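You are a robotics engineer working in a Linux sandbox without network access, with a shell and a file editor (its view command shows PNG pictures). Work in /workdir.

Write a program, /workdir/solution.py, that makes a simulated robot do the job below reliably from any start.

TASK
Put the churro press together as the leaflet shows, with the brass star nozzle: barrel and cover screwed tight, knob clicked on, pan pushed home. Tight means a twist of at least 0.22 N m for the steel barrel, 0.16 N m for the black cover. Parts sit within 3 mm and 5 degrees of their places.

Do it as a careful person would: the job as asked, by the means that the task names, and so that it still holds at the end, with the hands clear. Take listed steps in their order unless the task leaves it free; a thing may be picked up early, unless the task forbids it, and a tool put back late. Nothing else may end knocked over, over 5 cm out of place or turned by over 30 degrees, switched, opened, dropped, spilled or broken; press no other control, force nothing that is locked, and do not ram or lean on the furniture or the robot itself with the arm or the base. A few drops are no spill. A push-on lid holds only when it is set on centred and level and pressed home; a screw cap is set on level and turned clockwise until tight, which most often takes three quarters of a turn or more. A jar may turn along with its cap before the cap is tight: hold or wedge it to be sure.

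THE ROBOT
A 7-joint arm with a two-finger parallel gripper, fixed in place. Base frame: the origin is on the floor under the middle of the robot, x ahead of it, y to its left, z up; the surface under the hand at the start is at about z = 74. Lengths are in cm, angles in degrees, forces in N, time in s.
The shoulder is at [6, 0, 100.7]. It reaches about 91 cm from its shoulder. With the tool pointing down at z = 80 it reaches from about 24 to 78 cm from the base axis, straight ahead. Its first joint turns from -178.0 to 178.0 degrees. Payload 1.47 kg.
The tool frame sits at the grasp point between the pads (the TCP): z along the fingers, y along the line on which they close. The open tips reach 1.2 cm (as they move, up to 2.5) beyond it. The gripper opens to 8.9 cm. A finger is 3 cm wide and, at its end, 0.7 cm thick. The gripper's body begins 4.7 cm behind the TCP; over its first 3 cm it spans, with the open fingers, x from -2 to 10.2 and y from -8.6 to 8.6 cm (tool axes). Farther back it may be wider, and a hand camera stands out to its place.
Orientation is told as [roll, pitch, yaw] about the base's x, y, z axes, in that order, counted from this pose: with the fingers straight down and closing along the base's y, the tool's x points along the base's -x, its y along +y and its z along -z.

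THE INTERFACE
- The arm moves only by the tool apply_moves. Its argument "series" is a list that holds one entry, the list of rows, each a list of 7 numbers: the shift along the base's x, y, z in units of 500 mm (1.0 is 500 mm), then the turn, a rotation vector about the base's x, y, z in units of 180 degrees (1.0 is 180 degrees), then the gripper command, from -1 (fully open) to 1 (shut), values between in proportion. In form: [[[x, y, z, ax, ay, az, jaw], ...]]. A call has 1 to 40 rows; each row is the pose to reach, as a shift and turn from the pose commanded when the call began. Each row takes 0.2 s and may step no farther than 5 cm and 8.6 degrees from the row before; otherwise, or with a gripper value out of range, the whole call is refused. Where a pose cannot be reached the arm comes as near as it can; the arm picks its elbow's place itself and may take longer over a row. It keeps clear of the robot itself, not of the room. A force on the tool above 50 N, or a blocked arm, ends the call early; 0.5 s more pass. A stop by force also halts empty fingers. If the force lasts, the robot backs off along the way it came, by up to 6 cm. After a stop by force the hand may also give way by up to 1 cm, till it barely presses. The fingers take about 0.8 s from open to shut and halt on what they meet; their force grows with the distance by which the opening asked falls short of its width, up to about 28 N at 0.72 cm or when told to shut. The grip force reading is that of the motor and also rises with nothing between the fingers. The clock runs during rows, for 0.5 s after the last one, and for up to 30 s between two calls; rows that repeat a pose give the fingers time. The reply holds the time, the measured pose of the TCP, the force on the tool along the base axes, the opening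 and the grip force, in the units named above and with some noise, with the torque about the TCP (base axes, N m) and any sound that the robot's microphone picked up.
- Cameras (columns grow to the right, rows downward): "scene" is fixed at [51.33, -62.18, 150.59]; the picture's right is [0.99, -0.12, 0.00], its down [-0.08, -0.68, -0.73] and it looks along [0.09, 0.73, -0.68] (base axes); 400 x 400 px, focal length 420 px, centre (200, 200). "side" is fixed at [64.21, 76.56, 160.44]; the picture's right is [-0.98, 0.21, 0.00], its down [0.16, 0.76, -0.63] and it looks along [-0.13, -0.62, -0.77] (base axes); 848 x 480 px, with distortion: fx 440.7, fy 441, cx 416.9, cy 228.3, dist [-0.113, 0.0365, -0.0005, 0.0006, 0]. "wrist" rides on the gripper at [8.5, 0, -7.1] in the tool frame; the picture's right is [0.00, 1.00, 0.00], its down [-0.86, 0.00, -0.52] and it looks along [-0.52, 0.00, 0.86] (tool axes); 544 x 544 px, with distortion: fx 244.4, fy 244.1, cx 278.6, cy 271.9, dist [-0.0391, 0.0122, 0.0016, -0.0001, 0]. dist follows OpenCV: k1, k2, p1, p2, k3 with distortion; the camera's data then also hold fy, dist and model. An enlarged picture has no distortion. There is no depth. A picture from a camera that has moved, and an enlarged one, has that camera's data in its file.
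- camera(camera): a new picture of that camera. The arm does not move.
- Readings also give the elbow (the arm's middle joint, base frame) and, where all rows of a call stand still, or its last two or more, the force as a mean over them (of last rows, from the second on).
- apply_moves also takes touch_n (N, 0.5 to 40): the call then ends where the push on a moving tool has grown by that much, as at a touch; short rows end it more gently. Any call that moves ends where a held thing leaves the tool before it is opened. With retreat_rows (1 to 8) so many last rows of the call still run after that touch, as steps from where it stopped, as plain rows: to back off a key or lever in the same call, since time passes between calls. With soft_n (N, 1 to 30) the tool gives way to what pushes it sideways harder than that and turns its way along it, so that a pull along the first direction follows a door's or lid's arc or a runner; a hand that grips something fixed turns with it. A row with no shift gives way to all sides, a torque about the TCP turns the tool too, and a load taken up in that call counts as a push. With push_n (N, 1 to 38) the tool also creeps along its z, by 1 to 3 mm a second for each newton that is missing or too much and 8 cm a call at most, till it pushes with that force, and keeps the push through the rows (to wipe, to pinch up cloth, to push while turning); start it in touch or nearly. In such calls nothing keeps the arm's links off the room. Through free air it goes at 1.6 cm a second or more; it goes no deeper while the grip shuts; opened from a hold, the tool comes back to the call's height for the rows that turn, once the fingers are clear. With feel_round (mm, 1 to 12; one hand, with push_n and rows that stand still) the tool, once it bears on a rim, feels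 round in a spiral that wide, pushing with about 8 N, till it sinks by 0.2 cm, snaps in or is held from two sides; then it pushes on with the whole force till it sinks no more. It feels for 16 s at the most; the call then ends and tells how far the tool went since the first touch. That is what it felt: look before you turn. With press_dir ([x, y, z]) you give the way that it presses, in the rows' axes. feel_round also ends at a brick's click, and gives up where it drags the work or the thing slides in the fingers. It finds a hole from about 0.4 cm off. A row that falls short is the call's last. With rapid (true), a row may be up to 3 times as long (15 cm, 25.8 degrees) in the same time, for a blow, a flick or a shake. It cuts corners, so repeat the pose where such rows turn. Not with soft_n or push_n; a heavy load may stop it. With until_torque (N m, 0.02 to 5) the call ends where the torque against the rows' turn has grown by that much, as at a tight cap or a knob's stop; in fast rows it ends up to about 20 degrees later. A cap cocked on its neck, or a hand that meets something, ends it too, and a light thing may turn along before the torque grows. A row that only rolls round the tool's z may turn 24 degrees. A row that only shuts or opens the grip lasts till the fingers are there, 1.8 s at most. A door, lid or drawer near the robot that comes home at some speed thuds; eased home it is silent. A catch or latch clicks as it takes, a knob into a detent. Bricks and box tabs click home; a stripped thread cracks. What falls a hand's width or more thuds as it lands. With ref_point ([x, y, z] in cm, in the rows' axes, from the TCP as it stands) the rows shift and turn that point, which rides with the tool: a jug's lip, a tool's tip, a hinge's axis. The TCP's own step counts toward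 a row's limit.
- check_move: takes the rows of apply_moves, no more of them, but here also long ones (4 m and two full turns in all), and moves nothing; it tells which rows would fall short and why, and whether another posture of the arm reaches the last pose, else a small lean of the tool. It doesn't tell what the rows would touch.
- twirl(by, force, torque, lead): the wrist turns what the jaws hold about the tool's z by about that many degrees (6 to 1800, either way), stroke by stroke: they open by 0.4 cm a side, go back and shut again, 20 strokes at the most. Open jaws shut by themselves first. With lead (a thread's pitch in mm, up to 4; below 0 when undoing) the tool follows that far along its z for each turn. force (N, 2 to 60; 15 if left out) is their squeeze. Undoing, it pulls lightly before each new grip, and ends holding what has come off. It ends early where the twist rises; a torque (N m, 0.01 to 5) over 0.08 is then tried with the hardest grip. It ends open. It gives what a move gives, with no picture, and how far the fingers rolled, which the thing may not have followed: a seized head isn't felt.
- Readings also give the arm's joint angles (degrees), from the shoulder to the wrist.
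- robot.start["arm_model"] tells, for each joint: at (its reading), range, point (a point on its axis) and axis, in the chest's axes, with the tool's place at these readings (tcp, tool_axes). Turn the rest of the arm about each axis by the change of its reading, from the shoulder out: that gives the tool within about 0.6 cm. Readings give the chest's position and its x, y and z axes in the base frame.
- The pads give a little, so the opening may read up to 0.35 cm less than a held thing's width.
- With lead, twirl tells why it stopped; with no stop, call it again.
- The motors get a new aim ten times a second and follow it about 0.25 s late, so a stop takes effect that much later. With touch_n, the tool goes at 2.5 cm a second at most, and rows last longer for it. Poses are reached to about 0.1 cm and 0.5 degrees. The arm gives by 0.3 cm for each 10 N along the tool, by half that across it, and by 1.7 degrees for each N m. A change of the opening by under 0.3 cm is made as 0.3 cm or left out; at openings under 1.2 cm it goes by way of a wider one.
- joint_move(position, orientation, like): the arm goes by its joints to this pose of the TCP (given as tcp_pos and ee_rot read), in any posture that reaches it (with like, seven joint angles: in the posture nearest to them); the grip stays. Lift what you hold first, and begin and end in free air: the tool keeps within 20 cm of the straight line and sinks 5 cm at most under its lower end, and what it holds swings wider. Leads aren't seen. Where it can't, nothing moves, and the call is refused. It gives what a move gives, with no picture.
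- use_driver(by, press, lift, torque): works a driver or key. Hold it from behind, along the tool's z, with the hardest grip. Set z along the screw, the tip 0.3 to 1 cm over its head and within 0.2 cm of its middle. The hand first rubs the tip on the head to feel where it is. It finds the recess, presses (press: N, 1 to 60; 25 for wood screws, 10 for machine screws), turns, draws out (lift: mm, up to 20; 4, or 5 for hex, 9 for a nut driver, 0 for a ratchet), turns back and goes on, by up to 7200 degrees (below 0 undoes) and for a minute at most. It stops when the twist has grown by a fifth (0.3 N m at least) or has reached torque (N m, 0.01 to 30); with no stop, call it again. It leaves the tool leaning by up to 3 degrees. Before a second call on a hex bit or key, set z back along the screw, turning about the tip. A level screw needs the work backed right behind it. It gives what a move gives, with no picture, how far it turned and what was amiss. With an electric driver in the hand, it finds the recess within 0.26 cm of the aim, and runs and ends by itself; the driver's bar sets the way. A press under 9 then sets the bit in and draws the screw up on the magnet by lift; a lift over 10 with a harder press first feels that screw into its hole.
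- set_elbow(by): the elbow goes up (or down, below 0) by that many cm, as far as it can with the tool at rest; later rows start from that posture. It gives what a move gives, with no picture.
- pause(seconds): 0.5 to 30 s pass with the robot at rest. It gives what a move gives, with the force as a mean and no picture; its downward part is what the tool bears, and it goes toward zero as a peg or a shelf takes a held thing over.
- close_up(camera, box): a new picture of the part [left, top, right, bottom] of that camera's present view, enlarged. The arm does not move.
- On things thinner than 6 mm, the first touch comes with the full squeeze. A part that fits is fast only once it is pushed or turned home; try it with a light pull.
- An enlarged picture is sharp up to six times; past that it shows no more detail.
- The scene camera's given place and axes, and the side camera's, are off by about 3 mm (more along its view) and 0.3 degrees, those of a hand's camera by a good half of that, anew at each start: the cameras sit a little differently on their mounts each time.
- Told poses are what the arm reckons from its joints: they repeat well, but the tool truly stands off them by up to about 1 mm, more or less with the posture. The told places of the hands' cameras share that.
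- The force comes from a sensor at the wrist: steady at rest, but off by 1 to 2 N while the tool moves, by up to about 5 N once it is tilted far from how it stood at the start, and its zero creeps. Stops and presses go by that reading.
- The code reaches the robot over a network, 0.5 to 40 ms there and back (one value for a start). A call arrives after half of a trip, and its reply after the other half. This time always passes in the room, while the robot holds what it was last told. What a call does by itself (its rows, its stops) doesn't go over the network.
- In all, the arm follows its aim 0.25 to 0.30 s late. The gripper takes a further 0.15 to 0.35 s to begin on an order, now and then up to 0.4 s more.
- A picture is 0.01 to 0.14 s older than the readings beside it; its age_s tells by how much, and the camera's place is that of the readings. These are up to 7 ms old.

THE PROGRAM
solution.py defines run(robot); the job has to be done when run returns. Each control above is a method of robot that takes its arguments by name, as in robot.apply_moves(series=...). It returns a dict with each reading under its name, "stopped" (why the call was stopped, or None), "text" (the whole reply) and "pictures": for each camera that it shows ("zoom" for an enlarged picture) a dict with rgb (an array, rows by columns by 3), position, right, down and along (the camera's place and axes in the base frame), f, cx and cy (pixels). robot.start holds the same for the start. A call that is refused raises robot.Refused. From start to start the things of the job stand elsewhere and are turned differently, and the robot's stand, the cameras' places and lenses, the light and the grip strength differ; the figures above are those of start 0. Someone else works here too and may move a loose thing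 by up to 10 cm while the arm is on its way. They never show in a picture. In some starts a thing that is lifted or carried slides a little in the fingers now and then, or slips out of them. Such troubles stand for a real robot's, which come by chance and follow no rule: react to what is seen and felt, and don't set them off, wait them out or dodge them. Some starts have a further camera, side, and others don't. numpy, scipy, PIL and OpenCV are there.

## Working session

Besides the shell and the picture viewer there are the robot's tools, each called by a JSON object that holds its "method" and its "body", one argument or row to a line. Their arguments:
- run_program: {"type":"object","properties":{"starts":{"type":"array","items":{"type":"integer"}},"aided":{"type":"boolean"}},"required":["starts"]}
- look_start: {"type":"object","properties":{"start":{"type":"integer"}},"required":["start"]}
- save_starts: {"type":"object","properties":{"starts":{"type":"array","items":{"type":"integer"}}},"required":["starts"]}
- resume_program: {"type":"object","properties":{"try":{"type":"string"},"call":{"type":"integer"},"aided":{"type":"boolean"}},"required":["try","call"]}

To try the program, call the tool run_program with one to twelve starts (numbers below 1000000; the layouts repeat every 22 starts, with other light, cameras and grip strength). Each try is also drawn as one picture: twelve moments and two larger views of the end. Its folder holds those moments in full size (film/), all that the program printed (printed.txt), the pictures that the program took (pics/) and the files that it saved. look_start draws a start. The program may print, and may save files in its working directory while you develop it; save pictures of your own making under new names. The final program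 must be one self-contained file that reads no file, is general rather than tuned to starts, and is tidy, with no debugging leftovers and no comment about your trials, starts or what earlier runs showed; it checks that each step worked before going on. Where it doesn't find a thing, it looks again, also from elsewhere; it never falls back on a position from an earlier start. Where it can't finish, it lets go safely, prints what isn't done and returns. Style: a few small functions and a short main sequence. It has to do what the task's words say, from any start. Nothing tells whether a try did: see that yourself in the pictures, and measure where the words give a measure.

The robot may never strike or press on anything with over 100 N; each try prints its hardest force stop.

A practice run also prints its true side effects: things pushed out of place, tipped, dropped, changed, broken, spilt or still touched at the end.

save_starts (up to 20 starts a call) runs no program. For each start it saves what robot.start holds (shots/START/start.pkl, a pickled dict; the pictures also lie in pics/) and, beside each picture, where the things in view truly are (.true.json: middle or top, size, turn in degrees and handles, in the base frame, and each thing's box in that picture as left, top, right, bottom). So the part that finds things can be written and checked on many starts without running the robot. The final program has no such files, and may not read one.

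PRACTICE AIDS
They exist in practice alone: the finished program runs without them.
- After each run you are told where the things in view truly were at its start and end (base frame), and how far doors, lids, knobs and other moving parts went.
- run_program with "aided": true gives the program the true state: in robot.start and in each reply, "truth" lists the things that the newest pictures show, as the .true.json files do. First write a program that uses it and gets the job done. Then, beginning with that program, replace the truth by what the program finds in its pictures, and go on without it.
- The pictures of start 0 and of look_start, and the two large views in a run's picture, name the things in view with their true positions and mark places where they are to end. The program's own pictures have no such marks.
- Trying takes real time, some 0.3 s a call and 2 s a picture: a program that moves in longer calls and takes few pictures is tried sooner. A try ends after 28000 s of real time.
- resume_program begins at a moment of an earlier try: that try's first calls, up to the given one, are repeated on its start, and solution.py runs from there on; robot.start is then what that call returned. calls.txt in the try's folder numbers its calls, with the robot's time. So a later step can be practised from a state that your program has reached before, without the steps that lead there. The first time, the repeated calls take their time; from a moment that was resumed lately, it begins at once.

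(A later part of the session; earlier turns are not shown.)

```bash
cd /workdir && wc -l src/*.py && cat src/a_geometry.py src/b_things.py
```

```text
  231 src/a_geometry.py
   75 src/b_things.py
  174 src/c_arm.py
  232 src/d_vision.py
  178 src/e_scene.py
  162 src/f_plan.py
  168 src/g_moves.py
  143 src/h_hands.py
  170 src/i_steps.py
 1533 total
"""Assemble the churro press: nozzle, gasket, barrel, plunger, cover, palm disc, knob, pan.

Every thing is found by fitting its shape to the wrist camera's pictures. Lengths are in cm,
angles in degrees, forces in N; a pose is a 4 x 4 matrix in the robot's base frame.
"""
import copy
import itertools
from dataclasses import dataclass
from functools import cache, cached_property

import cv2
import numpy as np
from numpy.lib.stride_tricks import sliding_window_view
from scipy.ndimage import gaussian_filter1d
from scipy.spatial.transform import Rotation

TABLE = 74.0
X, Y, UP = np.eye(3)
STILL = np.zeros(6)


class Setback(Exception):
    """A step did not work out; looking again and repeating it may help."""


# ---------------------------------------------------------------- geometry

def shift(x=0.0, y=0.0, z=0.0):
    pose = np.eye(4)
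    pose[:3, 3] = x, y, z
    return pose


def turn(axis, degrees=1.0):
    pose = np.eye(4)
    pose[:3, :3] = cv2.Rodrigues(np.radians(degrees) * np.asarray(axis, float))[0]
    return pose


def inverse(pose):
    return np.linalg.inv(pose)


def carry(pose, points):
    return np.asarray(points, float) @ pose[:3, :3].T + pose[:3, 3]


def unit(vectors):
    return vectors / (np.linalg.norm(vectors, axis=-1, keepdims=True) + 1e-12)


def turn_between(start, end):
    """Rotation vector, in degrees, that takes one pose's axes to the other's."""
    return Rotation.from_matrix(end[:3, :3] @ start[:3, :3].T).as_rotvec(degrees=True)


def distance(a, b):
    return np.linalg.norm(a[:3, 3] - b[:3, 3])


def tilt(pose):
    return np.degrees(np.arccos(np.clip(pose[2, 2], -1, 1)))


def heading(vector):
    return np.degrees(np.arctan2(vector[1], vector[0]))


def about(point, motion):
    return shift(*point) @ motion @ shift(*-np.asarray(point))


def best(guesses):
    """The one with the highest score of some (score, pose)."""
    return max(guesses, key=lambda guess: guess[0], default=(0.0, None))


def box(x, y, z):
    """A block, as (middle, half sizes, radius of rounding), from its three ranges."""
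    low, high = np.sort([x, y, z], axis=1).T
    return [*(low + high) / 2, *(high - low) / 2, 0.0]


def drum(radius, low, high, core=(0.0, 0.0)):
    return [0.0, 0.0, (low + high) / 2, *core, (high - low) / 2, radius]


def skin(blocks, spacing):
    """Points spread over the surface of some blocks."""
    points = []
    for block in np.array(blocks):
        half = block[3:6] + [block[6], block[6], 0]
        axes = [np.linspace(-h, h, 2 + int(2 * h / spacing)) for h in half]
        grid = np.stack(np.meshgrid(*axes), -1).reshape(-1, 3)
        grid = grid[(np.abs(grid) > half - 1e-6).any(1)]
        core = np.clip(grid[:, :2], -block[3:5], block[3:5])
        out = grid[:, :2] - core
        grid[:, :2] = core + unit(out) * np.minimum(np.hypot(*out.T), block[6])[:, None]
        points.append(grid + block[:3])
    return np.vstack(points)


class Solids:
    """Blocks placed in the room, to keep clear of and to tell what they hide."""

    def __init__(self, placed):
        poses = np.array([pose for pose, blocks in placed for _ in blocks])
        self.blocks = np.vstack([blocks for _, blocks in placed])
        self.axes = poses[:, :3, :3]
        self.middles = poses[:, :3, 3] + np.einsum("bij,bj->bi", self.axes, self.blocks[:, :3])

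    def distances(self, points, which=slice(None)):
        local = np.abs((points[None] - self.middles[which, None]) @ self.axes[which])
        x, y, z = np.moveaxis(local - self.blocks[which, None, 3:6], -1, 0)
        side = np.hypot(np.maximum(x, 0), np.maximum(y, 0)) + np.minimum(np.maximum(x, y), 0)
        side -= self.blocks[which, 6:]
        return np.hypot(np.maximum(side, 0), np.maximum(z, 0)) + np.minimum(np.maximum(side, z), 0)

    def distance(self, points):
        return self.distances(points).min(0)

    def room(self, points, enough=4.0):
        """The least distance to any of some points, as far as it is not more than enough."""
        middle = points.mean(0, keepdims=True)
        near = self.distances(middle)[:, 0] < np.linalg.norm(points - middle, axis=1).max() + enough
        return self.distances(points, near).min(initial=enough)

    def hide(self, points, eye):
        length = np.linalg.norm(eye - points, axis=1)
        way = (eye - points) / length[:, None]
        gone = np.full(len(points), 0.3)
        hidden = np.zeros(len(points), bool)
        for _ in range(30):
            live = np.flatnonzero(~hidden & (gone < length - 2.5))
            if not len(live):
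                break
            free = self.distance(points[live] + gone[live, None] * way[live])
            hidden[live] = free < -0.02
            gone[live] += np.maximum(free, 0.25)
        return hidden


class Shape:
    """An outline (radius, height) swept round an upright axis, or round a core rectangle.

    The blocks are a coarser form of it, the leans are the ways in which it can lie on a level surface.
    Where creases are listed, just those corners of the outline are looked for.
    """

    CELL = 0.02

    def __init__(self, outline, blocks, tone, leans=(0,), core=(0.0, 0.0), creases=()):
        self.outline, self.core, self.creases = np.array(outline, float), np.array(core), creases
        self.blocks, self.tone, self.leans = blocks, tone, leans
        self.round = not any(core)
        self.radius, self.height = self.outline.max(0)
        self.middle = np.array([0, 0, self.height / 2])
        self.span = np.hypot(np.linalg.norm(core) + self.radius, self.height / 2)
        self.spacing = min(self.span / 12, 0.4)
        self.skin = skin(blocks, 0.9)
        self.sides = np.roll(self.outline, -1, axis=0) - self.outline
        self.corners = [(*self.ring(*self.outline[i], self.spacing), unit(self.sides[i - 1]), unit(self.sides[i]))
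                        for i in creases or np.flatnonzero(self.outline[:, 0])]
        self.faces = np.vstack([self.ring(*corner + step * side, 3 * self.spacing)[0]
                                for corner, side in zip(self.outline, self.sides)
                                for step in self.steps(side, 3 * self.spacing)])
        section = np.zeros((int(self.height / self.CELL) + 6, int(self.radius / self.CELL) + 4), np.uint8)
        cv2.fillPoly(section, [np.int32(self.outline / self.CELL + [0.5, 2.5])], 1)
        self.section = cv2.erode(section, np.ones((3, 3), np.uint8)) > 0

    @staticmethod
    def steps(side, spacing):
        count = 1 + int(np.hypot(*side) / spacing)
        return (np.arange(count)[:, None] + 0.5) / count

    def ring(self, radius, height, spacing):
        """Points and directions along the level ring through a point of the outline."""
        angles = np.linspace(0, 2 * np.pi, 4 * (1 + int(1.57 * radius / spacing)), endpoint=False) + 0.01
        out = np.c_[np.cos(angles), np.sin(angles)]
        flat, along = [radius * out + np.sign(out) * self.core], [out[:, ::-1] * [-1, 1]]
        for axis, sign in itertools.product((0, 1), (-1, 1)):
            run = np.arange(-self.core[axis], self.core[axis], spacing)
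            side = np.c_[run, np.full(len(run), sign * (self.core[1 - axis] + radius))]
            flat.append(side[:, ::1 - 2 * axis])
            along.append(np.tile(np.eye(2)[axis], (len(run), 1)))
        flat, along = np.vstack(flat), np.vstack(along)
        return np.c_[flat, np.full(len(flat), height)], np.c_[along, np.zeros(len(flat))]

    def rims(self, eye):
        """Points and directions round the outline's corners; a blunt corner shows only against what lies behind it."""
        for points, along, before, after in self.corners:
            if before @ after > 0.56 and not self.creases:
                out = along[:, [1, 0, 2]] * [1, -1, 0]
                first, second = (((dz * out - dr * UP) * (eye - points)).sum(1) > 0 for dr, dz in (before, after))
                points, along = points[first != second], along[first != second]
            yield points, along

    def flanks(self, eye):
        """Points and directions along the lines where a round surface turns away from the eye."""
        for (r, z), (dr, dz) in zip(self.outline, self.sides):
            cosine = (r + dr * (eye[2] - z) / dz) / (np.hypot(*eye[:2]) + 1e-9) if dz > 0 else 2
            if self.round and abs(cosine) < 1:
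                steps = self.steps((dr, dz), self.spacing)
                for angle in np.arctan2(eye[1], eye[0]) + np.arccos(cosine) * np.array([-1, 1]):
                    out = np.array([np.cos(angle), np.sin(angle), 0])
                    along = dr * out + dz * UP
                    yield r * out + z * UP + steps * along, np.tile(unit(along), (len(steps), 1))

    def shows(self, points, eye):
        """Which points of the surface the shape itself does not hide from the eye."""
        rays = points[:, None] + np.linspace(0.35, (2 * self.span) ** 0.5, 56)[:, None] ** 2 * unit(eye - points)[:, None]
        radii = np.hypot(*(np.maximum(np.abs(rays[..., i]) - self.core[i], 0) for i in (0, 1)))
        rows = np.clip(np.int32(rays[..., 2] / self.CELL + 2.5), 0, self.section.shape[0] - 1)
        columns = np.minimum(np.int32(radii / self.CELL + 0.5), self.section.shape[1] - 1)
        return ~self.section[rows, columns].any(1)

    def edges(self, eye):
        """The edges that an eye, given in the shape's own frame, can see."""
        points, along = (np.vstack(part) for part in zip(*self.rims(eye), *self.flanks(eye)))
        seen = self.shows(points, eye)
        return points[seen], along[seen]

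    def lowest(self, pose):
        radii, heights = self.outline.T
        x, y, z = pose[2, :3]
        return pose[2, 3] + (heights * z - radii * np.hypot(x, y)).min() - self.core @ np.abs([x, y])

    def resting(self, x, y, level, lean=0.0, yaw=0.0):
        """The pose with the middle over (x, y) and the lowest point on the given level."""
        pose = turn(UP, yaw) @ turn(Y, lean) @ shift(*-self.middle)
        return shift(x, y, level - self.lowest(pose)) @ pose
# ---------------------------------------------------------------- the things

# Tones: middle and spread of log(red / green), log(blue / green), log(brightness), all against the table's.
BRASS = (0.4, -1.2, -0.4), (0.3, 0.5, 2.0)
WOOD = (0.4, -0.58, -0.1), (0.13, 0.2, 0.7)
ORANGE = (0.85, -0.56, -0.4), (0.45, 0.32, 1.1)
RED = (1.1, -0.15, -0.5), (0.55, 0.25, 1.0)
BLACK = (0.13, -0.08, -1.3), (0.25, 0.25, 0.7)
GREY = (0.15, -0.12, 0.0), (0.12, 0.13, 1.2)
PAPER = (0.21, -0.2, 0.0), (0.09, 0.1, 0.7)
BARE = (0.0, 0.0, 0.0), (0.12, 0.1, 0.6)

SHAPES = {
    "nozzle": Shape([(0, 0), (0.85, 0), (1.25, 2.24), (2.145, 2.22), (2.147, 3.18), (1.252, 3.2), (0, 1.2)],
                    [drum(1.1, 0, 2.2), drum(2.15, 2.2, 3.2)], BRASS, (0, 59, 180)),
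    "gasket": Shape([(2.205, 0.01), (2.597, 0.02), (2.595, 0.98), (2.202, 1.0)], [drum(2.6, 0, 1)], ORANGE, (0, 90)),
    "barrel": Shape([(2.7, 0), (2.97, 0.03), (2.95, 2.55), (2.5, 2.56), (2.5, 9.47), (2.15, 9.5), (2.15, 2.2), (2.7, 2.2)],
                    [drum(3.0, 0, 2.6), drum(2.5, 2.6, 9.5)], GREY, (0, 94, 180)),
    "plunger": Shape([(0, 0), (2.1, 0.04), (2.1, 1.27), (0.7, 1.28), (0.7, 10.37), (0.4, 10.45), (0.4, 13.0), (0, 13.1)],
                     [drum(2.1, 0, 1.3), drum(0.7, 1.3, 10.4), drum(0.4, 10.4, 13.1)], GREY, (0, 98)),
    "cover": Shape([(2.55, 0), (2.89, 0.06), (2.89, 1.67), (0.76, 1.7), (0.76, 1.1), (2.55, 1.1)],
                   [drum(2.9, 0, 1.7)], BLACK, (0, 90, 180)),
    "disc": Shape([(0.45, 0), (2.7, 0.07), (2.7, 1.36), (0.45, 1.4)], [drum(2.7, 0, 1.4)], WOOD, (0, 90)),
    "knob": Shape([(0, 1.2), (0.42, 1.2), (0.42, 0), (1.093, 0.07), (1.093, 1.66), (0.686, 2.2), (0, 2.2)],
                  [drum(1.1, 0, 2.2)], RED, (0, 90, 180)),
    "pan": Shape([(0, 0), (0.61, 0.05), (0.71, 1.75), (0.6, 1.78), (0.37, 0.16), (0, 0.15)],
                 [drum(0.7, 0, 1.8, (4.56, 2.0))], GREY, (0, 180), (4.56, 1.95)),
    "nozzle block": Shape([(0, 0), (0.1, 0.02), (0.1, 2.58), (0, 2.6)], [drum(0.1, 0, 3.7, (6.9, 2.7))], WOOD, (0,), (6.9, 2.7)),
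}

# The stand's frame: on the table under the boss, with x the way in which the pan goes in.
PLATE_TOP, PLATE_MIDDLE, BOSS_TOP = 0.6, -4.1, 7.39
PLATE = Shape([(0, 0), (0.1, 0.02), (0.1, 0.55), (0, PLATE_TOP)], [drum(0.1, 0, PLATE_TOP, (8.9, 6.9))], RED, (0,), (8.9, 6.9))
BOSS = Shape([(1.32, 0), (2.6, 0.05), (2.58, 1.08), (1.32, 1.1)], [drum(2.65, 0, 1.1)], GREY)
BORE = Shape([(1.327, 0), (2.0, 0), (1.327, 0.001)], [drum(1.6, 0, 0.001)], GREY, creases=(2,))
MOUTH = Shape([(2.15, 0), (2.4, 0), (2.15, 0.001)], [drum(2.3, 0, 0.001)], GREY, creases=(2,))
PIN = Shape([(0, 0.5), (0.7, 0.5), (0.7, 0.9), (0.6, 1.0), (0.4, 1.0), (0.4, 3.6), (0.275, 3.7), (0, 3.7)],
            [drum(0.7, 0.5, 1.0), drum(0.4, 1.0, 3.7)], GREY, creases=(2, 3, 5, 6))
STAND = [box((-3.3, 3.3), (-5, 5), (5.4, 6.2)), drum(2.65, 6.2, BOSS_TOP), box((3.2, 3.7), (-2.9, 2.9), (0, 2.2)),
         *[box((-1.8, 1.8), (3.8 * side, 5 * side), (0, 5.4)) for side in (-1, 1)],
         *[box((-3, 3), (2.83 * side, 3.3 * side), (0, 1.2)) for side in (-1, 1)]]

LEAFLET_WIDTH, LEAFLET_LEAN = 42, 28
LEAFLET = [box((0, 10), (-22, 22), (0, 31))]
FURNITURE = [(shift(z=TABLE), [box((-200, 200), (-200, 200), (-50, 0))])]


@dataclass(frozen=True)
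class Part:
    width: float  # between the pads
    grips: tuple  # points by which it may be taken
    mate: tuple  # what it is lined up with: name, shape and height over that thing's foot
    entry: float  # height of its foot over the table where it meets the press
    seat: float  # the same once it is set on
    home: float  # the same once it is pressed or screwed down
    twist: float = 0.0  # N m with which it is screwed down
    leans: range = range(-170, 181, 10)  # of the tool against the part's axis
    rolls: tuple = (0,)  # by which the tool may be askew to it
    halfway: tuple = ()  # leans in which it is let go when it has to be turned over


PARTS = {
    "nozzle": Part(4.3, ((0, 0, 2.8), (0, 0, 2.4)), ("stand", BORE, BOSS_TOP), BOSS_TOP, 5.19, 5.19, halfway=(80,)),
    "gasket": Part(0.97, ((0, 2.1, 0.95), (0, -2.1, 0.95)), ("nozzle", SHAPES["nozzle"], 0), 8.4, 8.05, BOSS_TOP,
                   leans=(0,), rolls=(0, -8, 8, -16, 16)),
    "barrel": Part(5.0, ((0, 0, 7.3), (0, 0, 6.3)), ("gasket", SHAPES["gasket"], 0), 8.4, 6.9, 6.35, twist=0.3),
    "plunger": Part(1.4, ((0, 0, 9.4), (0, 0, 5.0)), ("barrel", MOUTH, 9.5), 15.85, 8.4, 8.4),
    "cover": Part(5.8, ((0, 0, 1.1), (0, 0, 0.6)), ("barrel", MOUTH, 9.5), 21.5, 15.35, 14.75, twist=0.22),
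    "disc": Part(5.4, ((0, 0, 0.85),), ("plunger", PIN, 9.4), 21.5, 18.9, 18.9),
    "knob": Part(2.2, ((0, 0, 0.85),), ("plunger", PIN, 9.4), 21.5, 20.45, 20.35, halfway=(95,)),
    "pan": Part(5.4, tuple((x, 0, z) for z in (1.1, 0.6) for x in (-3.2, 3.2, 0)), (), *[PLATE_TOP] * 3,
                rolls=(0, -8, 8), halfway=(70,)),
}
PAN_HOME, PAN_RUN = -2.0, 7.2
THREAD_PITCH = 0.2
```

```bash
cd /workdir && cat src/c_arm.py src/d_vision.py
```

```text
# ---------------------------------------------------------------- the arm

FULL_GAP = 8.88
PAD = 1.55
FINGERS_DOWN = turn(Y, 180)
CAMERA = np.array([8.5, 0.0, -7.1])
CAMERA_LEAN = 31.3


def tip_reach(gap):
    """How far the finger tips stand beyond the TCP at an opening."""
    return np.sqrt(5.5 ** 2 - (gap / 2 - 0.9) ** 2) - 2.97


def finger_blocks(gap):
    tip, blocks = tip_reach(gap), []
    elbow = np.interp(gap, [0, 5.3, FULL_GAP], [5.3, 7.5, 8.7])
    for side in (-1, 1):
        blocks += [box((-PAD, PAD), (side * gap / 2, side * (gap / 2 + 0.7)), (tip - 4.1, tip)),
                   box((-0.9, 0.9), (side * (gap / 2 + 0.7), side * (gap / 2 + 1.4)), (tip - 5.5, tip - 0.9)),
                   box((-0.9, 0.9), (side * (gap / 2 + 1.4), side * (gap / 2 + 3.0)), (-7.0, tip - 4.4)),
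                   box((-0.8, 0.8), (side * (gap / 2 + 3.0), side * elbow), (-8.5, tip - 5.9))]
    return blocks


PALM = [box((-2.3, 2.3), (-5.2, 5.2), (-8.0, -4.7)), box((-3.7, 3.7), (-5.2, 5.2), (-18.0, -8.0)),
        box((-5.7, -3.2), (-1.8, 1.8), (-12.2, -8.2))]
CAMERA_BODY = [box((8.0, 11.3), (-1.3, 1.3), (-10.4, -6.8)), box((3.7, 8.0), (-0.5, 0.5), (-13.0, -9.0))]
HAND_SKIN = np.vstack([skin(PALM + CAMERA_BODY, 1.1), (0, 0, -4.7)])


@cache
def finger_skin(gap):
    return skin(finger_blocks(gap), 0.8)


def tool_axes(yaw, lean=0.0):
    """Fingers down, the camera out along the yaw, and the finger tips swung that way by the lean."""
    return turn(UP, yaw + 180) @ turn(Y, lean) @ FINGERS_DOWN


class Kinematics:
    """Postures of the arm with the elbow up, and the room that its links take."""

    def __init__(self, start):
        model, chest = start["arm_model"], np.array(start["chest position"])
        self.zero = np.array(model["at"])
        self.limits = (np.array(model["range"]) + [4, -4]).T
        self.points, self.axes = np.array(model["point"]) + chest, unit(np.array(model["axis"]))
        self.tool = shift(*(model["tcp"] + chest))
        self.tool[:3, :3] = Rotation.from_matrix(np.transpose(model["tool_axes"])).as_matrix()
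        self.shoulder, _, _, elbow, _, wrist, flange = self.points
        self.length = np.linalg.norm(elbow - self.shoulder) + np.linalg.norm(wrist - elbow)
        x, y, self.wrist_back = carry(inverse(self.tool), wrist)
        self.wrist_aside = np.hypot(x, y)

    def forward(self, joints):
        rotation, origin, points, axes = np.eye(3), np.zeros(3), [], []
        for angle, point, axis in zip(np.radians(joints - self.zero), self.points, self.axes):
            points.append(rotation @ point + origin)
            axes.append(rotation @ axis)
            rotation = rotation @ cv2.Rodrigues(angle * axis)[0]
            origin = points[-1] - rotation @ point
        moved = shift(*origin)
        moved[:3, :3] = rotation
        return moved @ self.tool, np.array(points), np.array(axes)

    def slack(self, pose):
        """How much reach is left at a pose of the tool, or at each of many."""
        x, y, z = np.einsum("...ij,...i->j...", pose[..., :3, :3], self.shoulder - pose[..., :3, 3])
        return self.length - np.hypot(np.hypot(x, y) - self.wrist_aside, z - self.wrist_back)

    def solve(self, pose, joints=None):
        if self.slack(pose) < 0.25:
            return None
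        if joints is None:
            bearing = heading(carry(pose, self.wrist_back * UP) - self.shoulder)
            camera_side = heading(np.cross(pose[:3, 1], -UP))
            joints = np.array([bearing, 30, 0, 95, 0, 55, (bearing - camera_side + 180) % 360 - 180])
        for _ in range(30):
            at, points, axes = self.forward(joints)
            error = np.r_[pose[:3, 3] - at[:3, 3], 20 * np.radians(turn_between(at, pose))]
            if np.linalg.norm(error) < 0.03:
                return joints
            jacobian = np.vstack([np.cross(axes, at[:3, 3] - points).T, 20 * axes.T]) * [1, 1, 0.3, 1, 1, 1, 1]
            step = jacobian.T @ np.linalg.solve(jacobian @ jacobian.T + 0.3 * np.eye(6), error)
            step = np.degrees(step) * [1, 1, 0.3, 1, 1, 1, 1]
            joints = np.clip(joints + step / max(1, np.abs(step).max() / 25), *self.limits)
        return None

    def links(self, joints):
        """The tool's pose, and balls that cover the wrist and the forearm."""
        pose, points, axes = self.forward(joints)
        wrist, ahead, aside = points[5], axes[4], axes[5]
        offsets = [(0, 0), (0, -4), (-6, -5), (-12, -3), (-18, 0), (-25, 0)]
        balls = [wrist + a * ahead + b * aside for a, b in offsets]
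        return pose, np.vstack([balls, points[3], carry(pose, [[0, 0, -20], [0, 0, -25]])])


class Arm:
    """The robot's controls, in terms of poses."""

    def __init__(self, robot):
        self.robot, self.reading = robot, robot.start
        self.kinematics = Kinematics(robot.start)
        self.jaw, self.clicked = -1.0, False
        picture = robot.start["pictures"]["wrist"]
        self.lens = View.of(picture, np.zeros(3))
        self.picture_size = len(picture["rgb"])
        self.first_pose, self.distortion = self.pose, picture["dist"][:2]

    @property
    def pose(self):
        pose = shift(*self.reading["tcp_pos"])
        pose[:3, :3] = Rotation.from_euler("xyz", self.reading["ee_rot"], degrees=True).as_matrix()
        return pose @ FINGERS_DOWN

    @property
    def gap(self):
        return self.reading["finger_gap"]

    @property
    def joints(self):
        return np.array(self.reading["joint angles"])

    def wrist_pixels(self, points):
        """Where points fall in the wrist camera's plain, distorted picture."""
        flat = self.lens.project(carry(self.first_pose @ inverse(self.pose), points)) - self.lens.centre
        square = np.minimum(np.square(flat / self.lens.focal).sum(1, keepdims=True), 2)
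        return self.lens.centre + flat * (1 + self.distortion[0] * square + self.distortion[1] * square ** 2)

    def ask(self, control, **arguments):
        try:
            return getattr(self.robot, control)(**arguments)
        except self.robot.Refused as refusal:
            raise Setback(f"{control} was refused: {refusal}") from None

    def call(self, control, **arguments):
        self.reading = self.ask(control, **arguments)
        self.clicked |= any(sound in self.reading["text"] for sound in ("snap", "click"))
        return self.reading

    def rows(self, steps, **options):
        """Run rows of (shift, turn); tells whether the call ran to its end."""
        rows = [[*(np.array(s[:3]) / 50).tolist(), *(np.array(s[3:]) / 180).tolist(), self.jaw] for s in steps]
        return not self.call("apply_moves", series=[rows], **options)["stopped"]

    def slide(self, goal, pace=2.0, **options):
        """Go straight to a pose, by so many cm a row; tells whether nothing stopped the arm."""
        way = np.r_[goal[:3, 3] - self.pose[:3, 3], turn_between(self.pose, goal)]
        count = int(min(38, 1 + max(np.linalg.norm(way[:3]) / pace, np.linalg.norm(way[3:]) / 6)))
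        return self.rows([way * min(1, i / count) for i in range(1, count + 2)], **options)

    def swing(self, joints, least=1):
        """Go to a posture by the joints, through free air, in stages short enough to be foreseen."""
        stages = least + int((np.abs(joints - self.joints) / [70, 30, 40, 30, 40, 40, 120]).max())
        for stage in np.linspace(self.joints, joints, stages + 1)[1:]:
            pose = self.kinematics.forward(stage)[0] @ inverse(FINGERS_DOWN)
            angles = Rotation.from_matrix(pose[:3, :3]).as_euler("xyz", degrees=True)
            try:
                self.call("joint_move", position=pose[:3, 3].tolist(), orientation=angles.tolist(), like=stage.tolist())
            except Setback:
                if least > 1:
                    raise
                self.swing(stage, 3)
            if self.reading["stopped"]:
                raise Setback(f"the arm was stopped on its way: {self.reading['stopped']}")

    def grip(self, gap):
        self.jaw = float(np.clip(1 - 2 * gap / FULL_GAP, -1, 1))
        self.rows([STILL] * 3)

    def push_down(self, force, rows, **options):
        self.rows([STILL] * rows, push_n=force, press_dir=[0, 0, -1], **options)
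# ---------------------------------------------------------------- pictures

# How far a pose may be off: shifts and turns.
LEVEL = (0.5, 0.5, 0.001, 0.01, 0.01, 10)
RESTING = (0.5, 0.5, 0.1, 0.01, 0.01, 10)
ASKEW = (0.5, 0.5, 0.3, 8, 8, 10)
FREE = (0.5, 0.5, 0.5, 0.01, 0.01, 0.01)
IN_HAND = (0.3, 0.1, 0.3, 2, 4, 1)


class View:
    """A picture without distortion, with the camera's true place."""

    def __init__(self, image, camera, focal, centre, white):
        self.image, self.camera, self.focal, self.centre, self.white = image, camera, focal, centre, white
        self.eye, self.size, self.tones = camera[:3, 3], np.array(image.shape[1::-1]), {}

    @classmethod
    def of(cls, picture, mount_error, white=None):
        image, focal = picture["rgb"].astype(np.float32), picture["f"]
        centre = np.array([picture["cx"], picture["cy"]]) - 0.5
        if picture.get("dist") is not None:
            lens = np.array([[focal, 0, centre[0]], [0, picture["fy"], centre[1]], [0, 0, 1]])
            plain = np.array([[focal, 0, centre[0]], [0, focal, centre[1]], [0, 0, 1]])
            image = cv2.undistort(image, lens, np.array(picture["dist"]), None, plain)
        camera = shift(*picture["position"])
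        camera[:3, :3] = Rotation.from_matrix(np.c_[picture["right"], picture["down"], picture["along"]]).as_matrix()
        return cls(image, camera @ shift(*mount_error), focal, centre, white)

    def project(self, points):
        local = (points - self.eye) @ self.camera[:3, :3]
        return self.centre + self.focal * local[..., :2] / np.maximum(local[..., 2:], 0.1)

    def on_level(self, pixels, level):
        flat = (np.asarray(pixels) - self.centre) / self.focal
        rays = flat @ self.camera[:3, :2].T + self.camera[:3, 2]
        return self.eye + rays * (level - self.eye[2]) / np.minimum(rays[..., 2:], -0.01)

    def scale_at(self, point):
        """Pixels to the cm."""
        return self.focal / max((point - self.eye) @ self.camera[:3, 2], 1.0)

    def holds(self, pixels):
        return ((pixels > 2) & (pixels < self.size - 3)).all(-1)

    def reduced(self, point, scale):
        """The picture at no more than about so many pixels to the cm at a point."""
        factor = scale / self.scale_at(point)
        if factor > 0.8:
            return self
        image = cv2.resize(self.image, None, fx=factor, fy=factor, interpolation=cv2.INTER_AREA)
        return View(image, self.camera, self.focal * factor, (self.centre + 0.5) * factor - 0.5, self.white)

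    @cached_property
    def colours(self):
        red, green, blue = np.moveaxis(np.log(cv2.GaussianBlur(self.image, (0, 0), 0.7) + 4), -1, 0)
        return np.stack([red - green, blue - green, (red + green + blue) / 3], -1)

    def likeness(self, tone):
        if tone not in self.tones:
            self.tones[tone] = np.exp(-0.5 * np.square(np.square((self.colours - self.white - tone[0]) / tone[1])).sum(-1))
        return self.tones[tone]

    def covered(self, placed):
        """Mask of the pixels that some placed blocks fill."""
        mask = np.zeros(self.size[::-1], np.uint8)
        for pose, blocks in placed:
            for block in blocks:
                points = carry(pose, skin([block], 0.4 * max(block[3:])))
                points = points[(points - self.eye) @ self.camera[:3, 2] > 1]
                if len(points) > 2:
                    cv2.fillConvexPoly(mask, cv2.convexHull(np.int32(self.project(points))), 1)
        return cv2.dilate(mask, np.ones((5, 5), np.uint8)) > 0

    @cached_property
    def grain(self):
        """Edges as complex numbers: the angle is twice that of the gradient, the size nears 1 where it is clear."""
        logs = np.log(cv2.GaussianBlur(self.image, (0, 0), 0.7) + 15)
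        slopes = (cv2.Sobel(logs, -1, 1, 0) + 1j * cv2.Sobel(logs, -1, 0, 1)) / 8
        return (slopes ** 2).mean(-1) / ((np.abs(slopes) ** 2).mean(-1) + 0.03 ** 2)

    def outline(self, shape, pose, solids=None):
        """A shape's edge points in view, their pixels, the normals there, and the share that is in view."""
        points, along = shape.edges(carry(inverse(pose), self.eye))
        placed = carry(pose, points)
        pixels = self.project(placed)
        normals = unit(self.project(carry(pose, points + 0.01 * along)) - pixels)[:, ::-1] * [1, -1]
        seen = self.holds(pixels)
        if solids:
            seen &= ~solids.hide(placed, self.eye)
        return points[seen], pixels[seen], normals[seen], seen.sum() / max(len(seen), 1)

    def nearest_edges(self, pixels, normals, reach):
        """How far along its normal the best edge lies from each pixel, and how clear it is."""
        steps = np.arange(-reach - 2, reach + 2.1, 0.5)
        lines = pixels[:, None] + steps[:, None] * normals[:, None]
        sideways = normals[:, None, ::-1] * [1, -1]
        profiles = np.mean([cv2.remap(self.image, np.float32(lines + s * sideways), None, cv2.INTER_LINEAR,
                                      borderMode=cv2.BORDER_REPLICATE) for s in (-2, -1, 0, 1, 2)], 0)
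        slopes = np.linalg.norm(gaussian_filter1d(profiles, 2, axis=1, order=1), axis=2)
        before, here, after = slopes[:, 3:-5], slopes[:, 4:-4], slopes[:, 5:-3]
        merit = np.sqrt(here) * np.exp(-(steps[4:-4] / reach) ** 2) * (here > before) * (here >= after)
        peak = np.arange(len(pixels)), merit.argmax(1)
        between = (after - before)[peak] / (np.abs(2 * here - before - after)[peak] + 1e-6)
        contrast = (merit[peak] > 0) * here[peak] / (0.006 * (profiles.mean((1, 2)) + 40))
        return steps[4:-4][peak[1]] + 0.25 * np.clip(between, -1, 1), contrast ** 2 / (1 + contrast ** 2)


def sum_over(field, pixels, weights, reach):
    """Weighted mean of a field at some pixels, for every shift of them within the reach."""
    windows = sliding_window_view(np.pad(field, reach), (2 * reach + 1,) * 2)
    columns, rows = np.int32(pixels + 0.5).T
    return np.real(np.tensordot(weights, windows[rows, columns], 1)) / len(pixels)


def match(view, shape, pose, reach, solids=None):
    """Shift a pose, by up to the reach, to where edges and colour agree best; gives (score, pose).

    The shift is level, unless the camera looks almost level itself.
    """
    _, pixels, normals, share = view.outline(shape, pose, solids)
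    faces = carry(pose, shape.faces[shape.shows(shape.faces, carry(inverse(pose), view.eye))])
    if solids:
        faces = faces[~solids.hide(faces, view.eye)]
    faces = view.project(faces)
    faces = faces[view.holds(faces)]
    if share < 0.3 or len(faces) < 3 or len(pixels) < 10:
        return 0.0, pose
    middle = carry(pose, shape.middle)
    reach = int(reach * view.scale_at(middle))
    edges = sum_over(view.grain, pixels, (normals @ [1, -1j]) ** 2, reach)
    scores = edges * (0.3 + 0.7 * sum_over(view.likeness(shape.tone), faces, np.ones(len(faces)), reach)) * min(1, share + 0.3)
    peak = np.array(np.unravel_index(scores.argmax(), scores.shape))[::-1] - reach
    if unit(view.eye - middle)[2] < 0.4:
        return scores.max(), shift(*view.camera[:3, :2] @ peak / view.scale_at(middle)) @ pose
    return scores.max(), shift(*view.on_level(view.project(middle) + peak, middle[2]) - middle) @ pose


def refine(view, shape, pose, doubt, solids=None, reach=0.25, axes=np.eye(3)):
    """Fit a pose to the edges; doubt bounds its shift and turn along the axes. Gives (agreement, pose)."""
    middle, first = carry(pose, shape.middle), pose
    scale, change = view.scale_at(middle), np.zeros(6)

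    def changed(by):
        return shift(*axes @ by[:3]) @ about(middle, turn(axes @ by[3:])) @ first

    for width in np.geomspace(max(reach * scale, 3), 2.5, 5):
        points, pixels, normals, share = view.outline(shape, pose, solids)
        if len(points) < 15:
            return 0.0, pose
        offsets, clear = view.nearest_edges(pixels, normals, round(width))
        targets = (pixels * normals).sum(1) + offsets

        def misses(by):
            return (view.project(carry(changed(by), points)) * normals).sum(1) - targets

        slopes = np.array([misses(change + step) - misses(change) for step in 0.01 * np.eye(6)]).T / 0.01
        for narrowing in (0.6, 0.4, 0.3, 0.3):
            miss = misses(change)
            weights = clear / (1 + (miss / (narrowing * width)) ** 2) ** 2 * 30 / len(points) / (0.3 * width) ** 2
            normal = slopes.T * weights @ slopes + np.diag(1 / np.square(doubt))
            change = change - np.linalg.solve(normal, slopes.T @ (weights * miss) + change / np.square(doubt))
        pose = changed(change)
    return np.mean(clear * (np.abs(misses(change)) < max(1.2, 0.03 * scale))), pose


def likely_spots(view, shape, allowed, count):
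    """Places where a shape's colour and edges gather."""
    size = 0.6 * shape.span * view.scale_at(view.on_level(view.centre, TABLE))
    tone = view.likeness(shape.tone) * allowed
    evidence = cv2.GaussianBlur(np.float32(tone), (0, 0), size / 2)
    evidence *= cv2.GaussianBlur(np.float32(np.abs(view.grain) * tone), (0, 0), size / 2)
    floor = max(0.002, 0.05 * evidence.max())
    for _ in range(count):
        _, peak, _, spot = cv2.minMaxLoc(evidence)
        if peak < floor:
            return
        cv2.circle(evidence, spot, int(2 * size), 0, -1)
        yield view.on_level(spot, TABLE + min(shape.height / 2, 2.5))


def ways_to_lie(shape):
    for lean in shape.leans:
        period = 360 if lean % 180 else 1 if shape.round else 180
        for yaw in range(0, period, 15 if shape.span > 4 else 30):
            yield lean, yaw


def detect(view, shape, spot, level_at, solids, reach=1.0):
    """The best way in which a thing can be at rest near a spot; gives (score, pose)."""
    found = []
    guesses = [match(view, shape, shape.resting(*spot[:2], level_at(spot), *way), reach + 0.6 * shape.span)
               for way in ways_to_lie(shape)]
    for _, pose in sorted(guesses, key=lambda guess: -guess[0])[:4]:
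        middle = carry(pose, shape.middle)
        settled = view.on_level(view.project(middle), middle[2] + level_at(middle) - shape.lowest(pose))
        pose = match(view, shape, shift(*settled - middle) @ pose, 1.0, solids)[1]
        pose = refine(view, shape, pose, LEVEL, solids, 0.6)[1]
        found.append((match(view, shape, pose, 0.15, solids)[0] * (1 if tilt(pose) < 5 else 0.9), pose))
    return best(found)


def table_colour(view):
    """The colour of the table in an overview: that of its bluer pixels."""
    colours = view.colours[:view.size[1] // 2].reshape(-1, 3)
    blueness = colours[:, 1] - colours[:, 0]
    return np.median(colours[blueness > np.percentile(blueness, 95) - 0.15], axis=0)


def table_corners(view):
    """The pixels at the corners of the stretch of table that an overview shows."""
    bare = cv2.morphologyEx(np.uint8(view.likeness(BARE) > 0.5), cv2.MORPH_OPEN, np.ones((7, 7), np.uint8))
    patches = cv2.findContours(bare, cv2.RETR_EXTERNAL, cv2.CHAIN_APPROX_SIMPLE)[0]
    return cv2.convexHull(max(patches, key=cv2.contourArea))[:, 0] if patches else np.int32([view.centre])


def table_mask(view):
    return cv2.fillConvexPoly(np.zeros(view.size[::-1], np.uint8), table_corners(view), 1) > 0


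def leaflet_foot(view):
    """The long straight border between table and paper; gives (score, pose of its middle)."""
    ahead, across = np.meshgrid(np.arange(65, 110, 0.25), np.arange(-60, 60, 0.5), indexing="ij")
    grid, found = np.stack([ahead, across, np.full_like(ahead, TABLE)], -1), []
    for yaw in range(-30, 31):
        turned = about((85, 0, 0), turn(UP, yaw))
        pixels = np.float32(view.project(carry(turned, grid)))
        bare, paper = (cv2.blur(cv2.remap(np.float32(view.likeness(tone)), pixels, None, cv2.INTER_LINEAR), (1, 4))
                       for tone in (BARE, PAPER))
        border = cv2.blur(np.roll(bare, 2, axis=0) * np.roll(paper, -2, axis=0), (2 * LEAFLET_WIDTH, 1))
        found.append((border.max(), turned @ shift(*grid[np.unravel_index(border.argmax(), border.shape)])))
    return best(found)
```

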